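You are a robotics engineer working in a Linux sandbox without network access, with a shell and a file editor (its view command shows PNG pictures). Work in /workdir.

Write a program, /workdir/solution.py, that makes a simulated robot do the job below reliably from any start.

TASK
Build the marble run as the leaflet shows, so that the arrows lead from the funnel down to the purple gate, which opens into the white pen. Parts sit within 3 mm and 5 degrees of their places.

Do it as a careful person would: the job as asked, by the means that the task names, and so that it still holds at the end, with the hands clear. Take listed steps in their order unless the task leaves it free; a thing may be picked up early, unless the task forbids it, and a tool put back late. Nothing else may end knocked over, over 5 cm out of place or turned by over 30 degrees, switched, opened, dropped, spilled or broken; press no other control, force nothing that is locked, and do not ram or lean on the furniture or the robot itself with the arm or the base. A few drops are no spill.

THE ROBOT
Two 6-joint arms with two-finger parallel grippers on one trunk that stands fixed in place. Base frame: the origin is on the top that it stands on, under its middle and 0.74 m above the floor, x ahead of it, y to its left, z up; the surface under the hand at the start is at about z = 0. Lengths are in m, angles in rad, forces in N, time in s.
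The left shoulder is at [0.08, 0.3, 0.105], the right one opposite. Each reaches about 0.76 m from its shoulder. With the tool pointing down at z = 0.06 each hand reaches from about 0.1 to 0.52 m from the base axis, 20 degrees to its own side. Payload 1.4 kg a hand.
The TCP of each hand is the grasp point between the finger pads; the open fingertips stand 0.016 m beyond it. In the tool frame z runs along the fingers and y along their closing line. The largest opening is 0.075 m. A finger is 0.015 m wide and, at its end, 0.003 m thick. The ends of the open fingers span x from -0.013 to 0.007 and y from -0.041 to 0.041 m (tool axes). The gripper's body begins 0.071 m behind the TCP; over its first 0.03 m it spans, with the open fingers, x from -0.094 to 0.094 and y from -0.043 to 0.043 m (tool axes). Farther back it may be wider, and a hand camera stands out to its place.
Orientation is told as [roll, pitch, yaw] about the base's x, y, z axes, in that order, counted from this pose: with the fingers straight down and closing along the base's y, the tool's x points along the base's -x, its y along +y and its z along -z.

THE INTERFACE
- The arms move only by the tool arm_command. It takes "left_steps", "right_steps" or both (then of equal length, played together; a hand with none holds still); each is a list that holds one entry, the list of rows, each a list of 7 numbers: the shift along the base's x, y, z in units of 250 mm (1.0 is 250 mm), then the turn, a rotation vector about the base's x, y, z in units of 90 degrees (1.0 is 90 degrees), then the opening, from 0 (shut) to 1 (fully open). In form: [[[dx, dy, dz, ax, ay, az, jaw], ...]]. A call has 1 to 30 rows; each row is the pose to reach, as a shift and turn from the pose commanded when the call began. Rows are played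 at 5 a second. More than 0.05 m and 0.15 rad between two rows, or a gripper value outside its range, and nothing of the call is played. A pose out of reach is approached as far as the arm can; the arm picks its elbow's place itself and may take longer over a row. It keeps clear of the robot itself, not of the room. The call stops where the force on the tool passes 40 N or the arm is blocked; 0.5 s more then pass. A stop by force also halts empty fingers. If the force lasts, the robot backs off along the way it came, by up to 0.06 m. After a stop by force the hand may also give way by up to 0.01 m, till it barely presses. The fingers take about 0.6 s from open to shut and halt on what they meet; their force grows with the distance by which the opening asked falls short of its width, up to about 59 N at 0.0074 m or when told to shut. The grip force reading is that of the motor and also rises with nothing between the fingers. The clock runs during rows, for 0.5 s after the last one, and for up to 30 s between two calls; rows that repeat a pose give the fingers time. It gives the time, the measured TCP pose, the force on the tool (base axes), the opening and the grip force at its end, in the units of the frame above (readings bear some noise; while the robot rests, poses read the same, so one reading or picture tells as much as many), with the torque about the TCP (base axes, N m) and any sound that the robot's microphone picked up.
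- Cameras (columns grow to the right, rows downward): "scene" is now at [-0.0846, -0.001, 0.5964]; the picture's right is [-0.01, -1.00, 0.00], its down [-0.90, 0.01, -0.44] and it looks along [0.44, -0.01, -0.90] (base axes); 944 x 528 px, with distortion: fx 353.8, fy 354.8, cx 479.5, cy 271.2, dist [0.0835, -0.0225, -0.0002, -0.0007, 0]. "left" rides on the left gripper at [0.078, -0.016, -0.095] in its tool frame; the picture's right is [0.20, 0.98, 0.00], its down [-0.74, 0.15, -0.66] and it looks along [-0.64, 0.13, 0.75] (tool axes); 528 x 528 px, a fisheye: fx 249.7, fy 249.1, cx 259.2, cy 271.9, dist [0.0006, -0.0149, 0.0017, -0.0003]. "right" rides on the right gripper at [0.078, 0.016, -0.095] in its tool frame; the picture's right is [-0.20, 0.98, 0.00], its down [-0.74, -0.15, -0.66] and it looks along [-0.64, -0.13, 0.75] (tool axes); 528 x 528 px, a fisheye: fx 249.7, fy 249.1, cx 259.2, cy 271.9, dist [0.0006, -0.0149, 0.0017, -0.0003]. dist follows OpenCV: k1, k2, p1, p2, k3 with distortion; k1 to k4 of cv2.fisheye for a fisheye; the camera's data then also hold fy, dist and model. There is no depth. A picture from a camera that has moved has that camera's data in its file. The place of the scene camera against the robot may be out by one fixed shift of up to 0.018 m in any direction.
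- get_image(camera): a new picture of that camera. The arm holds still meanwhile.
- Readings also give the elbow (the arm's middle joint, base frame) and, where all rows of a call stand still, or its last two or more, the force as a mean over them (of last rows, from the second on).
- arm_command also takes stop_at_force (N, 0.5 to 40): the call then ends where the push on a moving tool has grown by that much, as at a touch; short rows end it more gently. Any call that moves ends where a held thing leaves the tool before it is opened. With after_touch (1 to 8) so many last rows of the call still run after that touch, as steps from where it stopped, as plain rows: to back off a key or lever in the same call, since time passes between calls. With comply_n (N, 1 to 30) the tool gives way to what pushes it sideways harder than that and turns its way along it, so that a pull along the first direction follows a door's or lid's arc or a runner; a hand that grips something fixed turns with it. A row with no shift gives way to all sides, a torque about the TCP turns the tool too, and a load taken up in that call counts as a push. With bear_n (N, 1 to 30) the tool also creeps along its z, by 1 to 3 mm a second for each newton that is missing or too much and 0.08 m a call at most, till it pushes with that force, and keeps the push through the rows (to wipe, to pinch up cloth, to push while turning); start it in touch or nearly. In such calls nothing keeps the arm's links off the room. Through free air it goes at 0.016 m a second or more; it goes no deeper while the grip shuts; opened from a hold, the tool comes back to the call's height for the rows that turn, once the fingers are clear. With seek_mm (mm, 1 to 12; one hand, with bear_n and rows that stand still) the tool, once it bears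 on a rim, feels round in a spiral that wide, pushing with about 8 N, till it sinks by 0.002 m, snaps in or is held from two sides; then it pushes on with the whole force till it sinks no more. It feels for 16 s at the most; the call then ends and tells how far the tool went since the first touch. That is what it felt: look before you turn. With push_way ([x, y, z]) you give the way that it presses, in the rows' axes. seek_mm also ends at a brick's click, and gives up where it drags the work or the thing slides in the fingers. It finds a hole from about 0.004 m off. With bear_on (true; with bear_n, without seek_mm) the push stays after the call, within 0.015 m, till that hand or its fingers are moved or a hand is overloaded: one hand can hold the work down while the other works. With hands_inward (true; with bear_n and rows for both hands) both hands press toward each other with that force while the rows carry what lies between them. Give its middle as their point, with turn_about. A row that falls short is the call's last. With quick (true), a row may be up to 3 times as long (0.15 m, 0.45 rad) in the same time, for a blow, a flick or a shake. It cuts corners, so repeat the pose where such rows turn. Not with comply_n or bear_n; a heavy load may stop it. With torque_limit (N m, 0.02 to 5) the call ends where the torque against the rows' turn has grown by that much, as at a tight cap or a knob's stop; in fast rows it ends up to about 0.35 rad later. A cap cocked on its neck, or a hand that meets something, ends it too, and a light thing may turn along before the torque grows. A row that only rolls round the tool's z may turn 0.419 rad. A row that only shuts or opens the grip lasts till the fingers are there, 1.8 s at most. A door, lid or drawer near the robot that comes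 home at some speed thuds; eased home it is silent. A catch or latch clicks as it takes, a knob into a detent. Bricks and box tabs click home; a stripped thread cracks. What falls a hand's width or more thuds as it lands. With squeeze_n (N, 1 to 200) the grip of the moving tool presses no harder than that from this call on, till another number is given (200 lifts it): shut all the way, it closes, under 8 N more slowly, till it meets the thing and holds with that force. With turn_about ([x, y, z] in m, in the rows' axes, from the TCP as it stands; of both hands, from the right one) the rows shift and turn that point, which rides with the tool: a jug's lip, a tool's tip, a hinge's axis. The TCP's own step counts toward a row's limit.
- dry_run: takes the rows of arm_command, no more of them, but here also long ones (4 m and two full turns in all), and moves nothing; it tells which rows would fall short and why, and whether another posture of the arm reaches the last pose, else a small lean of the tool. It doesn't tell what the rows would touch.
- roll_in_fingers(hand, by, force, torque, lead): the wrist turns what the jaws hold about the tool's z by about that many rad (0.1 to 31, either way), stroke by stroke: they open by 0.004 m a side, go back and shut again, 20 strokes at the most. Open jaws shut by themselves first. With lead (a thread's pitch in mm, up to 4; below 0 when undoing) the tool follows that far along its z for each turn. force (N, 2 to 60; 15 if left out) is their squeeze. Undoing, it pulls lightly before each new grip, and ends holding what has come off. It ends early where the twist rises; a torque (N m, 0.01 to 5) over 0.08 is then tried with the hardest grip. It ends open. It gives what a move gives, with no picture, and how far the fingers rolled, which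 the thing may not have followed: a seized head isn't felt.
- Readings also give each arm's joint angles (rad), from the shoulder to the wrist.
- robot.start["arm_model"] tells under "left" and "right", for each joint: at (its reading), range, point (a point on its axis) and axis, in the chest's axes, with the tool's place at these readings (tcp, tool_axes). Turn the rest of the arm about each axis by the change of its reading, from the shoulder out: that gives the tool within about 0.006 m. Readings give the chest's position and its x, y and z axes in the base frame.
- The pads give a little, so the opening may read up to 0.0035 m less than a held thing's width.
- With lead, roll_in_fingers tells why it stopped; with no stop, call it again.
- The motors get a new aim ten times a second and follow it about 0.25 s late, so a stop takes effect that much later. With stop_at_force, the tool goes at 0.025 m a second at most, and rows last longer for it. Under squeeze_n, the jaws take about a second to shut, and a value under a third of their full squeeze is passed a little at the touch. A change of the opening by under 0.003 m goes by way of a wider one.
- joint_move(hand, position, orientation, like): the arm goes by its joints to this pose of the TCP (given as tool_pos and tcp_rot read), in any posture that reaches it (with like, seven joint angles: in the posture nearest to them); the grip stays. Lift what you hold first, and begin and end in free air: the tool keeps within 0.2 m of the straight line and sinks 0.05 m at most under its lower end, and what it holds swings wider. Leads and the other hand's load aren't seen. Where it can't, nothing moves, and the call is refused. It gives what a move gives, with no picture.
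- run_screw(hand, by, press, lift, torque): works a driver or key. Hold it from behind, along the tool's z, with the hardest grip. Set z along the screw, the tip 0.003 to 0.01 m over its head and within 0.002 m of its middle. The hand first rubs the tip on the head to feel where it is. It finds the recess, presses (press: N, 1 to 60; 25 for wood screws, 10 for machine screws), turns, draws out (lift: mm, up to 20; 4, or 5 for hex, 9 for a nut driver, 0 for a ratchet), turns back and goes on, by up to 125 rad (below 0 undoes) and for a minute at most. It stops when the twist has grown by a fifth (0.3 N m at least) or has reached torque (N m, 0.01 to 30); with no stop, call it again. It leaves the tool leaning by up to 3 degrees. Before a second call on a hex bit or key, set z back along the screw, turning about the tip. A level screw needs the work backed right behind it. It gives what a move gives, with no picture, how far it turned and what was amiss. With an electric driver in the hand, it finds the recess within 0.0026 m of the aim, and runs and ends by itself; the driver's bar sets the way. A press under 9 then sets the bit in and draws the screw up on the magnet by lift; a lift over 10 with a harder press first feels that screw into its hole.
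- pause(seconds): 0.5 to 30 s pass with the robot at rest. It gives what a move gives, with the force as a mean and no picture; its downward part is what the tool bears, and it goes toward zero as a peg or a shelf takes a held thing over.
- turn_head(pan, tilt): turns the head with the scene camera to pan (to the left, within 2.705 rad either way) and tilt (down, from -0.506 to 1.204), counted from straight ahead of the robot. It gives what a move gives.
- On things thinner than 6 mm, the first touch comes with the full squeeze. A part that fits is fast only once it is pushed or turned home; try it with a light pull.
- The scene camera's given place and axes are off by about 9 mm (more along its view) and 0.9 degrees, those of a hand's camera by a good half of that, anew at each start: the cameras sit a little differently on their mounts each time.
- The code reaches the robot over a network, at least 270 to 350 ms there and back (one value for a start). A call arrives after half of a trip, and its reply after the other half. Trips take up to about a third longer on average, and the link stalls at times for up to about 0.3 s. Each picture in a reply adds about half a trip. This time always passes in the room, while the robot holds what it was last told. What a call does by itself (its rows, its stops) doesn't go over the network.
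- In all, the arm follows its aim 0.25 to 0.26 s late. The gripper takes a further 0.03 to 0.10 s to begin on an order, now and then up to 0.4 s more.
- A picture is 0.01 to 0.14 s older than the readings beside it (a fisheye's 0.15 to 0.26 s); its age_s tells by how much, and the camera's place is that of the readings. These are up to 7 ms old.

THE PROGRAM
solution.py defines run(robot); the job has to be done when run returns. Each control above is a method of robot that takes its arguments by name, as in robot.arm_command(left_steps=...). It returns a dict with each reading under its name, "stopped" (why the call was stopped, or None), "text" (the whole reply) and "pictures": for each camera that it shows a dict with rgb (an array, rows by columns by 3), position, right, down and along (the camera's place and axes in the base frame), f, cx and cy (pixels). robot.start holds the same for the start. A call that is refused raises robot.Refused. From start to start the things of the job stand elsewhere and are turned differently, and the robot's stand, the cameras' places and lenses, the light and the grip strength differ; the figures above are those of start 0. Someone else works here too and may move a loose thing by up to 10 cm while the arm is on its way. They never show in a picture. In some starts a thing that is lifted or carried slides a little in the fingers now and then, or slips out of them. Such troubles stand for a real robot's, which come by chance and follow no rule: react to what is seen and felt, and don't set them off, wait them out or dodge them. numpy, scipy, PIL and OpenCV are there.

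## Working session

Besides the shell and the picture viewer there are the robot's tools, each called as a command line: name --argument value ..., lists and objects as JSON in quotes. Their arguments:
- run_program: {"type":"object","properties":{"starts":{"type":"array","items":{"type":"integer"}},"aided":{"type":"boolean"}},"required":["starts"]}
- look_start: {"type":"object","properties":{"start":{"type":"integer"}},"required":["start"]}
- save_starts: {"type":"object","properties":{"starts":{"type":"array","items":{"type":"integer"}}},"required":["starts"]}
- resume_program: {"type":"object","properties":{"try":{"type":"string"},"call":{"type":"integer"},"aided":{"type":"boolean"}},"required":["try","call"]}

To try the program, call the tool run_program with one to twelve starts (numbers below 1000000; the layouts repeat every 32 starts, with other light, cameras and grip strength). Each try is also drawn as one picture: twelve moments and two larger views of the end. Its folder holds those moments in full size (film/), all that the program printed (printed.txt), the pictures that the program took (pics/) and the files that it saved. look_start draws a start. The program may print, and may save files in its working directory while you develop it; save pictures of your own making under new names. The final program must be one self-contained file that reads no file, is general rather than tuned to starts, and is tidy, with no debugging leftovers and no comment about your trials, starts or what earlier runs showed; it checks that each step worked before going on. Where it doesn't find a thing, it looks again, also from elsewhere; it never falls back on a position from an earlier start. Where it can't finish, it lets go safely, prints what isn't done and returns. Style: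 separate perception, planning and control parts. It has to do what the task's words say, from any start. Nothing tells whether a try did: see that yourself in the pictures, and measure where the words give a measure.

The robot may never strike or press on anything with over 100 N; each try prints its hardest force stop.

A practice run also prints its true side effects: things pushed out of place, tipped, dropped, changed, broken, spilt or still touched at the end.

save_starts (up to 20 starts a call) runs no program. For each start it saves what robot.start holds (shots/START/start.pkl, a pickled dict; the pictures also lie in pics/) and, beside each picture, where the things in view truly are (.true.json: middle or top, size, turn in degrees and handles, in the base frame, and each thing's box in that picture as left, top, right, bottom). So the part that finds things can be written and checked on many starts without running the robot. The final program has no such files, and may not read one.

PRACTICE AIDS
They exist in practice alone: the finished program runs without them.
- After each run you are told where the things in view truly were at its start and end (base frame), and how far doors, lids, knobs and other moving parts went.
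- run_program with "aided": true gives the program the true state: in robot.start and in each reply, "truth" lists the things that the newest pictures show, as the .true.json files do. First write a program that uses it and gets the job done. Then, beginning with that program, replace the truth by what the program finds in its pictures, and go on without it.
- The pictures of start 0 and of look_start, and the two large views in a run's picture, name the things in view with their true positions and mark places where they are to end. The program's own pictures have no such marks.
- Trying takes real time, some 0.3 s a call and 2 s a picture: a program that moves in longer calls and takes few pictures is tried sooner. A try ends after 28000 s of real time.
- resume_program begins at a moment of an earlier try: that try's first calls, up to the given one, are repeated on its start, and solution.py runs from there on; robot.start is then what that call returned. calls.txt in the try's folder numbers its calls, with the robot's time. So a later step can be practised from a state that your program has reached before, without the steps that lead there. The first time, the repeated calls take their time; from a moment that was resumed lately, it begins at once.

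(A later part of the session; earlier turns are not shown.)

```bash
cd /workdir/dev; cat src/25_arm.py src/28_room.py src/30_picture.py
```

```text
# ======================================================================================
# Models: the arms
# ======================================================================================
# The hand's axes have z up the wrist, y along the closing line and x away from the camera.
# Joints are counted from the pose with the upper arm upright and the fingers down.

ARM_FOOT = {hand: np.array([0.06, 0.3 * SIDE[hand], 0.105]) for hand in HANDS}
LINKS = ((2, (0.02, 0, 0)), (1, (0, 0, 0.264)), (1, (0.245, 0, 0.06)), (1, (0, 0, -0.074)),
         (0, (0, 0, 0)), (2, (-0.044, 0, -0.1663)))  # axis of the joint, then the link beyond it
JOINT_LOW = np.array([-2.58, -1.535, -1.536, -3.106, -1.535, -2.059])
JOINT_HIGH = np.array([2.58, 2.059, 1.483, -0.036, 1.535, 2.059])
STIFFNESS = np.array([80.0, 80.0, 80.0, 10.0, 10.0, 10.0])       # N m per rad
FRICTION_LAG = np.array([4.5, 10.0, 11.0, 8.0, 7.5, 7.5]) * 1e-3  # a joint stops this short of its aim
BACKLASH = np.array([2.2, 0.4, 0.3, 0.2, 0.75, 0.9]) * 1e-3
PARKED = np.array([0.0, -0.5, -0.35, -0.25, 0.0, 0.0])


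def tool_pose(readings, hand):
    return frame(Rotation.from_euler("xyz", readings[hand + "_tcp_rot"]).as_matrix(), readings[hand + "_tool_pos"])


def link_poses(joints):
    """Poses (..., 7, 4, 4) of the six joints and the hand, from the arm's foot."""
    turn, place = np.broadcast_to(np.eye(3), joints.shape[:-1] + (3, 3)), np.zeros(joints.shape[:-1] + (3,))
    poses = []
    for (axis, link), angle in zip(LINKS, np.moveaxis(joints, -1, 0)):
        turn = turn @ axis_turn(axis, angle)
        poses.append(frame(turn, place))
        place = place + turn @ link
    return np.stack(poses + [frame(turn, place)], -3)


def solve_joints(pose):
    """The joints that give hand poses, from the arm's foot; nan where these are out of reach."""
    (_, (offset, _, _)), (_, (_, _, upper)), (_, (run, _, rise)), (_, (_, _, drop)), _, (_, tool) = LINKS
    wrist = pose[..., :3, 3] - pose[..., :3, :3] @ tool
    swing = np.arctan2(wrist[..., 1], wrist[..., 0])
    turn = axis_turn(2, -swing) @ pose[..., :3, :3]
    pitch = np.arctan2(turn[..., 0, 2], turn[..., 2, 2])
    out = np.hypot(wrist[..., 0], wrist[..., 1]) - offset - drop * np.sin(pitch)
    up = wrist[..., 2] - drop * np.cos(pitch)
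    fore = np.hypot(run, rise)
    with np.errstate(invalid="ignore"):
        bend = np.arccos((out * out + up * up - upper * upper - fore * fore) / (2 * upper * fore))
    shoulder = np.arctan2(out, up) - np.arctan2(fore * np.sin(bend), upper + fore * np.cos(bend))
    elbow = bend - np.arctan2(run, rise)
    return np.stack([swing, shoulder, elbow, pitch - shoulder - elbow, -np.arcsin(np.clip(turn[..., 1, 2], -1, 1)),
                     np.arctan2(turn[..., 1, 0], turn[..., 1, 1])], -1)


def joint_twists(poses):
    """Twists (6 x 6; the origin's velocity, then the turn) that the joints give to the hand."""
    axes = np.array([pose[:3, axis] for pose, (axis, _) in zip(poses, LINKS)])
    return np.r_[np.cross(poses[:6, :3, 3], axes).T, axes.T]


def finger_shape(side):
    knee = [(27.4, 0, 13.8), (27.4, 2.5, 13.8), (-6.8, 0, 13.8), (-6.8, 7.1, 13.8)]
    tip = [(x, y, -13.8) for x in (-6.3, 5.8) for y in (0, 2.5)]
    root = [(31.1, 0, 20), (44.2, 0, 56), (44.2, 14, 56)] + [(-6.8, y, z) for y in (0, 22.5) for z in (51.4, 56)]
    return Shape([], [("black", MM * np.array(knee + end) * [1, side, 1]) for end in (tip, root)])


FINGERS = {side: finger_shape(side) for side in (1, -1)}
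GRIPPER_BODY = Shape(lathe("black", [(90, 32), (200, 32)], 44), [box("black", (-12, 80), (-62, 62), (50, 92))])

# Balls (x, y, z, radius; mm) that cover a finger, from its inner face, and the rest of the hand.
FINGER_BALLS = MM * np.array([(-4, 2, -13, 3), (4, 2, -13, 3), (-3, 3, -2, 4), (10, 3, -2, 4), (-2, 4, 14, 5),
                              (22, 3, 14, 5), (0, 8, 32, 8), (28, 6, 32, 7), (4, 11, 53, 12), (33, 10, 53, 11)])
HAND_BALLS = MM * np.array([(x, y, 88, 21) for x in (8, 42, 76) for y in (-28, 0, 28)]
                           + [(44, 0, 125, 36), (44, 0, 166, 40), (-5, 0, 135, 18), (-45, 0, 120, 20)])
CAMERA_BALL = MM * np.array([0, 0, -12, 25])  # in the camera's axes
ARM_BALLS = ((3, (0, 0, 0), 0.042), (2, (0.17, 0, 0.055), 0.04), (2, (0.09, 0, 0.045), 0.055),
             (2, (0, 0, 0), 0.06), (1, (0, 0, 0.18), 0.05))  # joint, place in its axes, radius
UPPER_ARM_RADIUS = 0.04

# What stands on the table of the robot itself, as blocks in the base frame: feet and camera mast.
ROBOT_BLOCKS = ([block for y in (-300, 300) for block in ((60, y, 36, 100, 0, 0, 8), (60, y, 0, 0, 58, 0, 145))]
                + [(5, 0, 0, 0, 52, 0, 50), (-10, 0, 15, 0, 30, 0, 250), (-45, 0, 45, 0, 40, 250, 700)])


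# ======================================================================================
# Models: the room that things take
# ======================================================================================

class Room:
    """Rounded blocks, in groups that each have a pose."""
    HORIZON = 60 * MM  # wider gaps are not told apart

    def __init__(self, groups=()):
        self.groups = []
        for blocks, pose in groups:
            self.add(blocks, pose)

    def add(self, blocks, pose=np.eye(4)):
        blocks = MM * np.array(blocks, float)
        x, y, half_x, half_y, radius, z0, z1 = blocks.T
        low = (x - half_x - radius).min(), (y - half_y - radius).min(), z0.min()
        high = (x + half_x + radius).max(), (y + half_y + radius).max(), z1.max()
        corners = carry(pose, np.array(list(itertools.product(*zip(low, high)))))
        self.groups.append((blocks, inverse(pose), corners.min(0), corners.max(0)))

    def gaps(self, centres, radii=0.0):
        """The gap between each ball (..., 3) and the nearest block; negative where they overlap."""
        points, radii = centres.reshape(-1, 3), np.broadcast_to(radii, centres.shape[:-1]).ravel()
        gaps = np.full(len(points), self.HORIZON)
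        reach = radii + self.HORIZON
        for blocks, view, low, high in self.groups:
            near = np.flatnonzero((points[:, 1] + reach > low[1]) & (points[:, 1] - reach < high[1]))
            near = near[((points[near] + reach[near, None] > low) & (points[near] - reach[near, None] < high)).all(1)]
            x, y, z = carry(view, points[near]).T
            for middle_x, middle_y, half_x, half_y, radius, z0, z1 in blocks if len(near) else ():
                out_x, out_y = np.abs(x - middle_x) - half_x, np.abs(y - middle_y) - half_y
                level = outside(out_x, out_y) - radius
                gaps[near] = np.minimum(gaps[near], outside(level, np.maximum(z0 - z, z - z1)) - radii[near])
        return gaps.reshape(centres.shape[:-1])

    def holds(self, kind, pose):
        """Whether a thing at that pose would lie well inside what is here already."""
        return self.gaps(carry(pose, kind.shape.points[::5])).min() < -6 * MM


def outside(first, second):
    """Signed distance from a corner, given the signed distances from its two faces."""
    return np.hypot(np.maximum(first, 0), np.maximum(second, 0)) + np.minimum(np.maximum(first, second), 0)


# ======================================================================================
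# Perception: pictures
# ======================================================================================

# Hue in degrees (rising, then falling flank) and saturation (rising, then falling flank).
COLOUR_RANGE = {
    "red": (-20, -10, 10, 14, 0.25, 0.40, 2.0, 3.0),
    "orange": (10, 14, 25, 28, 0.52, 0.64, 2.0, 3.0),
    "brown": (8, 13, 26, 30, 0.16, 0.27, 0.66, 0.76),
    "tan": (25, 29, 38, 41, 0.22, 0.33, 0.80, 1.10),
    "yellow": (35, 39, 50, 58, 0.42, 0.58, 2.0, 3.0),
    "green": (80, 100, 150, 170, 0.18, 0.32, 2.0, 3.0),
    "blue": (195, 210, 240, 249, 0.18, 0.32, 2.0, 3.0),
    "purple": (243, 252, 285, 300, 0.18, 0.32, 2.0, 3.0),
}
FISHEYE_RIM = 1.05
GAMMA = 2.2


def likeness(colour, rgb):
    """How well white-balanced values (the table is 1) match a named colour, from 0 to 1."""
    hsv = cv2.cvtColor(np.ascontiguousarray(rgb, np.float32).reshape(-1, 1, 3), cv2.COLOR_RGB2HSV)
    hue, saturation, value = np.moveaxis(hsv.reshape(rgb.shape), -1, 0)
    if colour in COLOUR_RANGE:
        h0, h1, h2, h3, s0, s1, s2, s3 = COLOUR_RANGE[colour]
        hue = (hue + 40) % 360 - 40
        return (ramp(hue, h0, h1) * ramp(hue, h3, h2) * ramp(saturation, s0, s1) * ramp(saturation, s3, s2)
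                * ramp(value, 0.04, 0.10))
    if colour == "black":
        return ramp(value, 0.75, 0.55) * ramp(saturation * value, 0.22, 0.12)
    return ramp(saturation, 0.42, 0.26) * ramp(value, 0.25, 0.45)


class Picture:
    """A picture with its lens; pose is the camera's pose as reported."""

    def __init__(self, data):
        self.rgb = data["rgb"].astype(np.float32)
        self.light = None
        self.height, self.width = self.rgb.shape[:2]
        self.focal = np.array([data["f"], data["fy"]])
        self.centre = np.array([data["cx"], data["cy"]])
        self.dist = np.asarray(data["dist"], float)
        self.fisheye = data["model"] == "fisheye"
        axes = np.column_stack([data["right"], data["down"], data["along"]])
        self.pose = frame(Rotation.from_matrix(axes).as_matrix(), data["position"])
        self._maps = {}

    def balance(self, white):
        self.rgb = self.rgb / np.float32(white)
        self.light = self.rgb ** GAMMA

    def project(self, points):
        """Pixels of points given in the camera's axes."""
        x, y, z = np.moveaxis(points, -1, 0)
        if self.fisheye:
            rho = np.hypot(x, y) + 1e-12
            theta = np.arctan2(rho, z)
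            scale = theta * np.polyval(np.r_[self.dist[::-1], 1], theta * theta) / rho
            x, y = x * scale, y * scale
        else:
            k1, k2, p1, p2, k3 = self.dist
            x, y = x / np.maximum(z, 1e-3), y / np.maximum(z, 1e-3)
            r2 = np.minimum(x * x + y * y, 3.2)
            scale = 1 + r2 * (k1 + r2 * (k2 + r2 * k3))
            x, y = (x * scale + 2 * p1 * x * y + p2 * (r2 + 2 * x * x),
                    y * scale + 2 * p2 * x * y + p1 * (r2 + 2 * y * y))
        return np.stack([x, y], -1) * self.focal + self.centre

    def slopes(self, points):
        """Derivatives (n x 2 x 3) of the pixels by the points."""
        steps = 1e-6 * np.eye(3)
        return np.swapaxes(self.project(points[:, None] + steps) - self.project(points)[:, None], 1, 2) / 1e-6

    def shows(self, points, margin=3):
        pixels = self.project(points)
        inside = (pixels > margin).all(-1) & (pixels < np.array([self.width, self.height]) - 1 - margin).all(-1)
        rim = FISHEYE_RIM - margin / self.focal[0] if self.fisheye else 1.1
        return inside & (points[..., 2] > np.cos(rim) * length(points))

    def sample(self, pixels, layer=None):
        """The picture, or a layer of its size, at pixels (any shape, then 2)."""
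        layer = self.rgb if layer is None else layer
        flat = pixels.reshape(-1, 2).astype(np.float32)
        rows = np.pad(flat, ((0, -len(flat) % 1024 or 1024), (0, 0))).reshape(-1, 1024, 2)
        values = cv2.remap(layer, rows, None, cv2.INTER_LINEAR, borderMode=cv2.BORDER_REPLICATE)
        return values.reshape(-1, *layer.shape[2:])[:len(flat)].reshape(pixels.shape[:-1] + layer.shape[2:])

    def colour_map(self, colour):
        if colour not in self._maps:
            self._maps[colour] = likeness(colour, cv2.GaussianBlur(self.rgb, (0, 0), 0.7)).astype(np.float32)
        return self._maps[colour]


def table_grey(values):
    """The table's colour, from values (n x 3) of which most show the table."""
    top = values.max(1)
    values = values[(top - values.min(1) <= 0.25 * top) & (top >= 0.45 * np.percentile(top, 90))]
    if len(values) < 20:
        return None
    low, high = np.percentile(values.sum(1), [40, 90])
    return np.median(values[(values.sum(1) >= low) & (values.sum(1) <= high)], 0)


def cast(bodies, rays):
    """Distance, colour and body index of what the rays of a camera meet first.

    bodies: (shape, pose in the camera's axes).
    """
    depth, colour, owner = np.full(len(rays), np.inf), np.zeros(len(rays), int), np.full(len(rays), -1)
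    for index, (shape, pose) in enumerate(bodies):
        middle = pose[:3, :3] @ shape.middle + pose[:3, 3]
        along = rays @ middle
        near = np.flatnonzero((middle @ middle - along ** 2 < shape.reach ** 2) & (along > -shape.reach))
        if len(near):
            distance, met = shape.cast(inverse(pose)[:3, 3], rays[near] @ pose[:3, :3])
            first = distance < depth[near]
            depth[near[first]], colour[near[first]], owner[near[first]] = distance[first], met[first], index
    return depth, colour, owner


@dataclass
class Outline:
    """Points on the colour borders that a set of bodies should show."""
    body: np.ndarray      # index of the body
    point: np.ndarray     # in that body's axes
    normal: np.ndarray    # in the picture, from the inner to the outer colour
    inner: np.ndarray
    outer: np.ndarray

    def __getitem__(self, keep):
        return Outline(*(column[keep] for column in vars(self).values()))

    def __len__(self):
        return len(self.body)

    def seen_from(self, poses):
        """The points in the camera's axes, for the bodies' poses in those axes."""
        poses = np.asarray(poses)[self.body]
        return np.einsum("nij,nj->ni", poses[:, :3, :3], self.point) + poses[:, :3, 3]


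def outline(picture, bodies, wanted, spacing=3.0):
    """The visible colour borders of the wanted bodies, a point about every spacing pixels."""
    found = [(np.zeros(0, int), np.zeros((0, 3)), np.zeros((0, 3)), np.zeros((0, 3)))]
    for index in wanted:
        shape, pose = bodies[index]
        eye = inverse(pose)[:3, 3]
        points, tangents = shape.edges(eye)
        share = np.minimum(1, EDGE_SPACING * picture.focal[0] / length(points - eye) / spacing)
        keep = np.diff(np.floor(np.cumsum(share)), prepend=0) > 0
        found.append((np.full(keep.sum(), index), points[keep], carry(pose, points[keep]),
                      tangents[keep] @ pose[:3, :3].T))
    body, point, spot, tangent = (np.concatenate(column) for column in zip(*found))
    keep = picture.shows(spot) & (length(np.cross(unit(spot), tangent)) > 0.2)
    keep[keep] = cast(bodies, unit(spot[keep]))[0] > length(spot[keep]) - 0.3 * MM
    body, point, spot, tangent = body[keep], point[keep], spot[keep], tangent[keep]
    across = unit(np.cross(spot, tangent))
    sides = np.concatenate([unit(unit(spot) + sign * 4e-4 * across) for sign in (-1, 1)])
    depth, colour, owner = (column.reshape(2, -1) for column in cast(bodies, sides))
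    own = np.where(owner == body, np.abs(depth - length(spot)), np.inf)
    inner = np.where(own.max(0) < 3 * MM, colour.argmax(0), own.argmin(0))
    rows = np.arange(len(body))
    slopes = picture.slopes(spot)
    along = unit(np.einsum("nij,nj->ni", slopes, tangent))
    normal = np.c_[-along[:, 1], along[:, 0]]
    normal *= (np.sign(np.einsum("ni,nij,nj->n", normal, slopes, across)) * (1 - 2 * inner))[:, None]
    result = Outline(body, point, normal, colour[inner, rows], colour[1 - inner, rows])
    return result[(own.min(0) < 6 * MM) & (result.inner != result.outer)]


def border_match(inner, outer, inside, outside):
    """How well the values on the two sides of a border suit the colours expected there."""
    brighter = (outside.sum(-1) - inside.sum(-1)) / (outside.sum(-1) + inside.sum(-1) + 0.05)
    if inner == "hole":
        return likeness(outer, outside) * ramp(brighter, 0.04, 0.16)
    if inner == "black":
        return likeness(inner, inside) * ramp(brighter, 0.05, 0.25)
    if inner in ("white", "cream") and outer in COLOUR_RANGE:
        return likeness(inner, inside) * likeness(outer, outside)
    if inner in ("white", "cream"):
        return likeness(inner, inside)
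    own = likeness(inner, inside)
    return own * ramp(own - likeness(inner, outside), 0.1, 0.7)


def border_matches(borders, inside, outside):
    """border_match for each border point; the values' first axis runs over these points."""
    match = np.zeros(inside.shape[:-1])
    for inner, outer in set(zip(borders.inner, borders.outer)):
        rows = (borders.inner == inner) & (borders.outer == outer)
        match[rows] = border_match(COLOURS[inner], COLOURS[outer], inside[rows], outside[rows])
    return match


def find_edges(picture, borders, pixels, spans):
    """Looks along each normal, spans pixels either way; gives the edge's offset and quality."""
    widest = int(np.ceil(spans.max()))
    steps = np.arange(-widest - 3, widest + 4)
    light = picture.sample(pixels[:, None] + steps[:, None] * borders.normal[:, None], picture.light)
    profile, grey = light ** (1 / GAMMA), light.mean(-1, keepdims=True)
    tones = np.concatenate([0.6 * grey, light - grey], -1)
    change = length(tones[:, 2:] - tones[:, :-2])[:, 1:-1]
    before, here, after = change[:, :-2], change[:, 1:-1], change[:, 2:]
    contrast = here / GAMMA / (0.02 + grey[:, 1:-5, 0] + grey[:, 5:-1, 0])
    away = steps[3:-3] / spans[:, None]
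    quality = (border_matches(borders, profile[:, 1:-5], profile[:, 5:-1]) * ramp(contrast, 0.008, 0.04)
               * ((here >= before) & (here > after) & (np.abs(away) <= 1)))
    rows, best = np.arange(len(pixels)), (quality * np.sqrt(contrast) * np.exp(-0.5 * away ** 2)).argmax(1)
    before, here, after = before[rows, best], here[rows, best], after[rows, best]
    fine = 0.5 * (after - before) / np.maximum(2 * here - before - after, 1e-6)
    return best - widest + np.clip(fine, -0.5, 0.5), quality[rows, best]
```

```bash
cd /workdir/dev; cat src/33_search.py src/36_world.py
```

```text
# ======================================================================================
# Perception: searching a picture for things
# ======================================================================================

CELL = 4 * MM


class Overhead:
    """A picture laid over a rectangle of the table; view is the base frame in the camera's axes."""

    def __init__(self, picture, view, x_range, y_range):
        self.picture, self.view = picture, view
        self.xs, self.ys = np.arange(*x_range, CELL), np.arange(*y_range, CELL)
        self._pixels = {}

    def sample(self, layer, height):
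        """A layer of the picture at a height over the table; 0 where that is out of view."""
        level = round(height / CELL)
        if level not in self._pixels:
            grid = np.stack(np.broadcast_arrays(self.xs[:, None], self.ys, level * CELL), -1)
            points = grid @ self.view[:3, :3].T + self.view[:3, 3]
            self._pixels[level] = self.picture.project(points), self.picture.shows(points)
        pixels, shown = self._pixels[level]
        return self.picture.sample(pixels, layer) * shown

    def peaks(self, score, least, count):
        """Cells of the best local maxima."""
        score = cv2.GaussianBlur(score, (0, 0), 1.0)
        cells = np.argwhere((score >= cv2.dilate(score, np.ones((9, 9)))) & (score > least))
        return cells[np.argsort(-score[tuple(cells.T)])[:count]]


def slid(layer, shift):
    """The layer as read at a shift (x, y; m) from each cell."""
    matrix = np.float32([[1, 0, -shift[1] / CELL], [0, 1, -shift[0] / CELL]])
    return cv2.warpAffine(layer, matrix, layer.shape[::-1])


def colour_seeds(overhead, kind, rest, turns):
    """Poses at which the kind's probes fall on its colours, the best first."""
    probes = {colour: carry(rest, MM * np.array(points, float)) for colour, points in kind.probes.items()}
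    layers = {(colour, z): overhead.sample(overhead.picture.colour_map(colour), z)
              for colour, points in probes.items() for z in set(points[:, 2])}
    best = np.zeros((len(overhead.xs), len(overhead.ys)), np.float32)
    best_turn = np.zeros(best.shape)
    for turn in turns:
        fills = [sum(slid(layers[colour, point[2]], point) for point in points @ axis_turn(2, turn).T) / len(points)
                 for colour, points in probes.items()]
        fill = np.prod(fills, 0) ** (1 / len(fills))
        best_turn[fill > best] = turn
        best = np.maximum(best, fill)
    return [upright(overhead.xs[i], overhead.ys[j], 0, best_turn[i, j]) @ rest for i, j in overhead.peaks(best, 0.4, 24)]


def rim_seeds(overhead, radius, height):
    """Poses at which a bright, colourless ring lies at that height, the best first."""
    picture = overhead.picture
    bright = overhead.sample(np.log(picture.rgb.min(-1) + 0.05), height)
    pale = overhead.sample(picture.colour_map("cream"), height)
    score = np.zeros_like(bright)
    for way in np.array(circle(1, 0) + [point @ axis_turn(2, np.pi / 8) for point in circle(1, 0)]):
        rim, inside, outside = (slid(bright, (radius + extra) * way) for extra in (0, -8 * MM, 8 * MM))
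        score += slid(pale, radius * way) * (ramp(rim - inside, -0.02, 0.1) + ramp(rim - outside, -0.02, 0.1)) / 32
    return [upright(overhead.xs[i], overhead.ys[j]) for i, j in overhead.peaks(score, 0.35, 8)]


def polish(picture, view, kind, pose, others):
    """Slides a pose over the table to where the outline suits best; gives its score and the pose."""
    score = 0.0
    for step, count in ((3 * MM, 4), (1 * MM, 2)):
        body = kind.shape, view @ pose
        borders = outline(picture, [body] + others, [0])
        if len(borders) < max(10, 0.4 * len(outline(picture, [body], [0]))):
            return 0.0, pose
        borders = borders[~np.isin(borders.inner, [COLOUR["white"], COLOUR["black"]])]
        shifts = step * np.arange(-count, count + 1)
        turns = [0] if kind.round and lean_of(pose) < 0.1 else step / 0.08 * np.arange(-1, 2)
        x, y, turn = np.array(list(itertools.product(shifts, shifts, turns))).T
        trials = frame(axis_turn(2, turn) @ pose[:3, :3], pose[:3, 3] + np.c_[x, y, 0 * x])
        pixels = picture.project(np.swapaxes(carry(view @ trials, borders.point), 0, 1))
        side = max(1.3, 1.8 * MM * picture.focal[0] / length(body[1][:3, 3])) * borders.normal[:, None]
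        inside, outside = picture.sample(pixels - side), picture.sample(pixels + side)
        contrast = ramp(length(inside - outside) / (length(inside + outside) + 0.05), 0.005, 0.05)
        scores = (border_matches(borders, inside, outside) * contrast).mean(0)
        score, pose = scores.max(), trials[scores.argmax()]
    return score, pose


def table_edges(picture, view):
    """The y at which the grey table ends on the right and on the left, as far as is seen."""
    overhead = Overhead(picture, view, (0.0, 0.7), (-1.1, 1.1))
    red, green, blue = (overhead.sample(np.ascontiguousarray(picture.rgb[..., k]), 0) for k in range(3))
    top = np.max([red, green, blue], 0)
    tint = (top - np.min([red, green, blue], 0)) / (top + 1e-3)
    grey = ((tint < 0.07) & (top > 0.45)).sum(0) / np.maximum((top > 0.45).sum(0), 20)
    edges = []
    for side in (-1, 1):
        beyond = np.flatnonzero(overhead.ys * side > 0.33)[::side]
        edges.append(overhead.ys[beyond[np.cumsum(grey[beyond] - 0.35).argmax()]])
    return tuple(edges)


def heading_scores(picture, kind, pose, others):
    """For each of the kind's headings, the area (mm^2) of the picture that agrees with it."""
    spacing = 1.25
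    middle = carry(pose, np.array([[0, 0, 0.02]]))[0]
    across = np.linalg.svd(middle[None])[2][1:]
    grid = MM * np.array(list(itertools.product(np.arange(-34, 34, spacing), repeat=2)))
    points = middle + grid @ across
    points = points[picture.shows(points) & (cast(others, unit(points))[0] > length(middle))]
    own = np.array([np.isin(cast([(kind.shape, pose @ upright(0, 0, 0, turn))], unit(points))[1],
                            [COLOUR[kind.colour], COLOUR["hole"]]) for turn in kind.headings])
    if own.all(0).sum() < 50:
        return np.zeros(len(own))
    light = picture.sample(picture.project(points), picture.light)
    chroma = light - light.mean(1, keepdims=True)
    usual = np.median(chroma[own.all(0)], 0)
    return own @ (np.clip(chroma @ usual / (usual @ usual + 1e-9), 0, 1.2) - 0.5) * spacing ** 2


# ======================================================================================
# Perception: one Kalman filter over the arms' errors, the cameras' mounts and the things
# ======================================================================================

def spread(shift, turn):
    """Six standard deviations, from mm and degrees (one number or three each)."""
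    return np.r_[np.ones(3) * shift * MM, np.ones(3) * turn * DEG]


class Belief:
    """A Gaussian belief over blocks of six numbers."""

    def __init__(self):
        self.mean, self.cov = np.zeros(0), np.zeros((0, 0))

    def add(self, sigma):
        block = slice(len(self.mean), len(self.mean) + 6)
        self.mean, self.cov = np.pad(self.mean, (0, 6)), np.pad(self.cov, (0, 6))
        self.blur(block, sigma)
        return block

    def blur(self, block, sigma):
        self.cov[block, block] += np.diag(sigma ** 2)

    def fade(self, block, keep, sigma):
        """Keeps only a share of what is known of a block whose spread, unobserved, is sigma."""
        self.mean[block] *= keep
        self.cov[block] *= keep
        self.cov[:, block] *= keep
        self.blur(block, sigma * np.sqrt(1 - keep ** 2))


class Node:
    """An estimated pose: an anchor in the parent's axes (or the base frame), and a step from it."""

    def __init__(self, belief, parent, anchor, sigma):
        self.belief, self.parent, self.anchor = belief, parent, anchor
        self.block = belief.add(sigma)

    def attach(self, parent, anchor, sigma):
        self.parent, self.anchor = parent, anchor
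        self.belief.fade(self.block, 0.0, sigma)

    def blur(self, sigma):
        self.belief.blur(self.block, sigma)

    @property
    def local(self):
        return stepped(self.anchor, self.belief.mean[self.block])

    @property
    def pose(self):
        return self.parent.pose @ self.local if self.parent else self.local

    def twists(self):
        """How the pose moves (the origin's velocity, then the turn) with each number of the belief."""
        twists = self.parent.twists() if self.parent else np.zeros((6, len(self.belief.mean)))
        axes = self.parent.pose[:3, :3] if self.parent else np.eye(3)
        twists[:, self.block] = np.block([[axes, np.cross(self.pose[:3, 3], axes.T).T], [0 * axes, axes]])
        return twists


class Thing(Node):
    """A thing on the table (no parent), in a hand or seated on the board."""
    ON_TABLE = spread((8, 8, 0), (0, 0, 4))

    def __init__(self, belief, kind, pose):
        super().__init__(belief, None, pose, self.ON_TABLE)
        self.kind = kind
        self.heading_known = not kind.headings


class Hand:
    """Where a hand truly is for its joint readings."""
    DRIFT = np.array([2.0, 3.0, 3.0, 3.0, 3.0, 2.0]) * 1e-3  # joint errors that change with posture

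    def __init__(self, belief, name, read_pose, camera_pose):
        self.belief, self.name = belief, name
        self.foot = Node(belief, None, frame(place=ARM_FOOT[name]), spread((8, 4, 4), (0.5, 1.0, 0.1)))
        self.offset = belief.add(np.array([0.7, 0.8, 1.0, 2.2, 2.0, 2.5]) * DEG)
        self.drift = belief.add(self.DRIFT)
        self.camera = Node(belief, self, inverse(read_pose) @ camera_pose, spread(4, 0.25))
        self.joints, self.slack, self.width = self.read_joints(read_pose), np.zeros(6), FULL_OPENING

    def read_joints(self, read_pose):
        return solve_joints(shifted(read_pose, -ARM_FOOT[self.name]))

    def read_pose(self, joints):
        return shifted(link_poses(joints)[..., -1, :, :], ARM_FOOT[self.name])

    def moved_to(self, read_pose):
        change = self.read_joints(read_pose) - self.joints
        if np.isfinite(change).all():
            self.joints = self.joints + change
            self.slack = np.clip(self.slack - change, -BACKLASH, BACKLASH)
            self.belief.fade(self.drift, np.exp(-0.01 - length(change) / 1.5), self.DRIFT)

    @property
    def error(self):
        return self.belief.mean[self.offset] + self.belief.mean[self.drift] + self.slack

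    def links(self, joints):
        """True poses of the joints and the hand at some readings."""
        return self.foot.pose @ link_poses(joints + self.error)

    def solve(self, poses):
        """The readings at which the hand truly has these poses."""
        return solve_joints(inverse(self.foot.pose) @ poses) - self.error

    @property
    def pose(self):
        return self.links(self.joints)[-1]

    def twists(self):
        twists = self.foot.twists()
        twists[:, self.offset] = twists[:, self.drift] = joint_twists(self.links(self.joints))
        return twists

    def gripper(self):
        """Shapes and poses of the two fingers, then of the body."""
        pose = self.pose
        return [(FINGERS[side], pose @ upright(0, side * self.width / 2)) for side in (1, -1)] + [(GRIPPER_BODY, pose)]


@dataclass
class Sight:
    """A picture after it has been fitted."""
    picture: Picture
    camera: Node
    shown: dict = field(default_factory=dict)    # thing: number of outline points in view
    support: dict = field(default_factory=dict)  # thing: share of them that lie on an edge

    def confirms(self, thing):
        return self.shown.get(thing, 0) >= 12 and self.support[thing] >= 0.5

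    def denies(self, thing):
        return self.shown.get(thing, 0) >= 25 and self.support[thing] < 0.35


class World:
    """All that is known of the robot and the table."""
    EDGE_SIGMA = 0.6      # pixels
    EDGES_PER_BODY = 25   # neighbouring edge points err alike, so more than these add nothing
    HEADING_MARGIN = 22   # mm^2

    def __init__(self, start):
        self.belief = Belief()
        self.hands = {name: Hand(self.belief, name, tool_pose(start, name), Picture(start["pictures"][name]).pose)
                      for name in HANDS}
        self.head = Node(self.belief, None, np.eye(4), spread(8, 0.2))
        self.cameras = {name: hand.camera for name, hand in self.hands.items()}
        self.cameras["scene"] = Node(self.belief, self.head, np.eye(4), spread(5, 0.5))
        self.whites = {}
        self.things = []
        self.table_y = (-0.35, 0.35)

    def all_of(self, kind):
        return [thing for thing in self.things if thing.kind is kind]

    @property
    def board(self):
        return self.all_of(BOARD)[0]

    def bodies(self, camera, but=None):
        """Shapes and poses, in a camera's axes, of the things and then of the camera's own gripper."""
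        bodies = [(thing.kind.shape, thing.pose) for thing in self.things if thing is not but]
        bodies += camera.parent.gripper() if isinstance(camera.parent, Hand) else []
        view = inverse(camera.pose)
        return [(shape, view @ pose) for shape, pose in bodies]

    def take_in(self, name, data):
        """Starts a sight from a camera's new picture."""
        picture, camera = Picture(data), self.cameras[name]
        if name in self.hands:
            self.hands[name].moved_to(picture.pose @ inverse(camera.anchor))
        else:
            self.head.anchor = picture.pose
            self.head.blur(spread(0.7, 0.07))
        table = np.array(list(itertools.product(np.arange(0, 0.7, 0.015), np.arange(*self.table_y, 0.015), [0])))
        points = carry(inverse(camera.pose), table)
        points = points[picture.shows(points)]
        points = points[cast(self.bodies(camera), unit(points))[0] > length(points)]
        white = table_grey(picture.sample(picture.project(points))) if len(points) >= 20 else None
        if white is not None:
            self.whites[name] = white
        picture.balance(self.whites.get(name, np.full(3, 150.0)))
        return Sight(picture, camera)

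    def fit(self, sight):
        """Corrects the belief so that the outlines of things and fingers lie on the picture's edges."""
        picture, camera, belief = sight.picture, sight.camera, self.belief
        movers = self.things + [camera.parent] * 2 * isinstance(camera.parent, Hand)
        wanted = [i for i, mover in enumerate(movers) if getattr(mover, "kind", None) is not LEAFLET]
        values, vectors = np.linalg.eigh(belief.cov)
        root = (vectors * np.sqrt(np.abs(values)))[:, values > 1e-14]
        camera_twists = camera.twists()
        twists = np.array([(mover.twists() - camera_twists) @ root for mover in movers])
        prior, step = belief.mean.copy(), self._first_guess(sight, twists)
        for shrink in 0.6 ** np.arange(8):
            belief.mean = prior + root @ step
            bodies = self.bodies(camera)
            borders = outline(picture, bodies, wanted)
            if not len(borders):
                belief.mean = prior
                return sight
            points = borders.seen_from([pose for _, pose in bodies])
            pull = np.einsum("ni,nij->nj", borders.normal, picture.slopes(points)) @ camera.pose[:3, :3].T
            rows = np.einsum("ni,nij->nj", np.c_[pull, np.cross(carry(camera.pose, points), pull)], twists[borders.body])
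            spans = np.maximum(3, shrink * np.clip(3 + 2.5 * length(rows), 6, 24))
            offsets, quality = find_edges(picture, borders, picture.project(points), spans)
            counts = np.bincount(borders.body, minlength=len(movers))
            trust = (quality * np.minimum(1, self.EDGES_PER_BODY / counts[borders.body])
                     * np.where(borders.inner == COLOUR["brown"], 0.15, 1) / (self.EDGE_SIGMA * spans / 3) ** 2)
            offsets = offsets + rows @ step
            for width in (1.0, 0.7, 0.5, 0.4, 0.33):
                weights = trust / (1 + ((offsets - rows @ step) / (width * spans)) ** 2) ** 2
                certainty = np.eye(len(step)) + rows.T @ (rows * weights[:, None])
                step = np.linalg.solve(certainty, rows.T @ (weights * offsets))
            if spans.max() <= 3:
                break
        belief.mean, belief.cov = prior + root @ step, root @ np.linalg.solve(certainty, root.T)
        on_edge = (quality > 0.25) & (np.abs(offsets - rows @ step) < 1.5)
        plain = ~np.isin(borders.inner, [COLOUR["white"], COLOUR["black"]])
        for index, thing in enumerate(self.things):
            own = (borders.body == index) & plain
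            sight.shown[thing], sight.support[thing] = own.sum(), on_edge[own].sum() / max(own.sum(), 1)
        return sight

    def _first_guess(self, sight, twists):
        """Where the camera may be far off, a step of the belief that puts the things on their colours."""
        picture, pose = sight.picture, sight.camera.pose
        standing = [i for i, thing in enumerate(self.things) if thing.kind.probes and thing.parent is None]
        if not standing:
            return np.zeros(twists.shape[2])
        common = twists[standing].mean(0)
        hand = self.bodies(sight.camera)[len(self.things):]
        probes, doubt = [], 0.0
        for thing in (self.things[i] for i in standing if self.things[i].kind is not LEAFLET):
            for colour, points in thing.kind.probes.items():
                points = carry(thing.pose, MM * np.array(points, float))
                seen = carry(inverse(pose), points)
                points = points[picture.shows(seen, 20) & np.isinf(cast(hand, unit(seen))[0])]
                if len(points):
                    moves = common[:3] + np.cross(common[3:].T, points[:, None]).swapaxes(1, 2)
                    probes.append((colour, points, moves))
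                    doubt = max(doubt, np.sqrt((moves[0] ** 2).sum()) * picture.focal[0] / length(points[0] - pose[:3, 3]))
        if doubt < 10:
            return np.zeros(twists.shape[2])
        basis = np.linalg.svd(common, full_matrices=False)[2]
        random, middle, width = np.random.default_rng(0), np.zeros(6), 1.2 * np.eye(6)
        for softness in (9, 6, 4, 3, 2):
            trials = middle + random.normal(size=(500, 6)) @ width
            score = -0.3 * (trials ** 2).sum(1)
            for colour, points, moves in probes:
                moved = carry(inverse(pose), points + np.einsum("nij,tj->tni", moves @ basis.T, trials))
                layer = cv2.GaussianBlur(picture.colour_map(colour), (0, 0), softness)
                score += picture.sample(picture.project(moved), layer).sum(1)
            best = trials[np.argsort(-score)[:40]]
            middle, width = best.mean(0), 1.3 * np.linalg.cholesky(np.cov(best.T) + 1e-4 * np.eye(6)).T
        return middle @ basis

    def search(self, sight, kind, x_range, y_range, but=None):
        """Poses of things of a kind that the picture shows and that are not known yet, the best first."""
        picture, view = sight.picture, inverse(sight.camera.pose)
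        margin = kind.shape.reach + 20 * MM
        overhead = Overhead(picture, view, *((low - margin, high + margin) for low, high in (x_range, y_range)))
        seeds = (colour_seeds(overhead, kind, np.eye(4), kind.search_turns) if kind.probes
                 else rim_seeds(overhead, 27.5 * MM, 42 * MM))
        seeds = [seed for seed in seeds if x_range[0] < seed[0, 3] < x_range[1] and y_range[0] < seed[1, 3] < y_range[1]]
        if kind is LEAFLET:
            return seeds[:1]
        taken = Room([(thing.kind.blocks, thing.pose) for thing in self.things if thing is not but])
        others, found = self.bodies(sight.camera, but), []
        trials = [polish(picture, view, kind, seed, others) for seed in seeds if not taken.holds(kind, seed)]
        for score, pose in sorted(trials, key=lambda trial: -trial[0]):
            if score > 0.45 and not taken.holds(kind, pose):
                found.append(pose)
                taken.add(kind.blocks, pose)
        return found

    def judge_heading(self, sight, thing):
        """Turns a chute or the gate to the heading that suits the picture best, and notes if that is sure."""
        kind, camera = thing.kind, sight.camera
        scores = heading_scores(sight.picture, kind, inverse(camera.pose) @ thing.pose, self.bodies(camera, thing))
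        turns = wrap(np.array(kind.headings))
        best = scores.argmax()
        margin = scores[best] - scores[np.abs(wrap(turns - turns[best])) > 35 * DEG].max()
        sure = margin > self.HEADING_MARGIN and sight.picture.fisheye
        if (sure or not thing.heading_known) and scores[best] > scores[0] + 1:
            thing.anchor = frame(thing.anchor[:3, :3] @ axis_turn(2, turns[best]), thing.anchor[:3, 3])
            thing.blur(spread(0, (0, 0, 6)))
        thing.heading_known |= sure
        return margin
```

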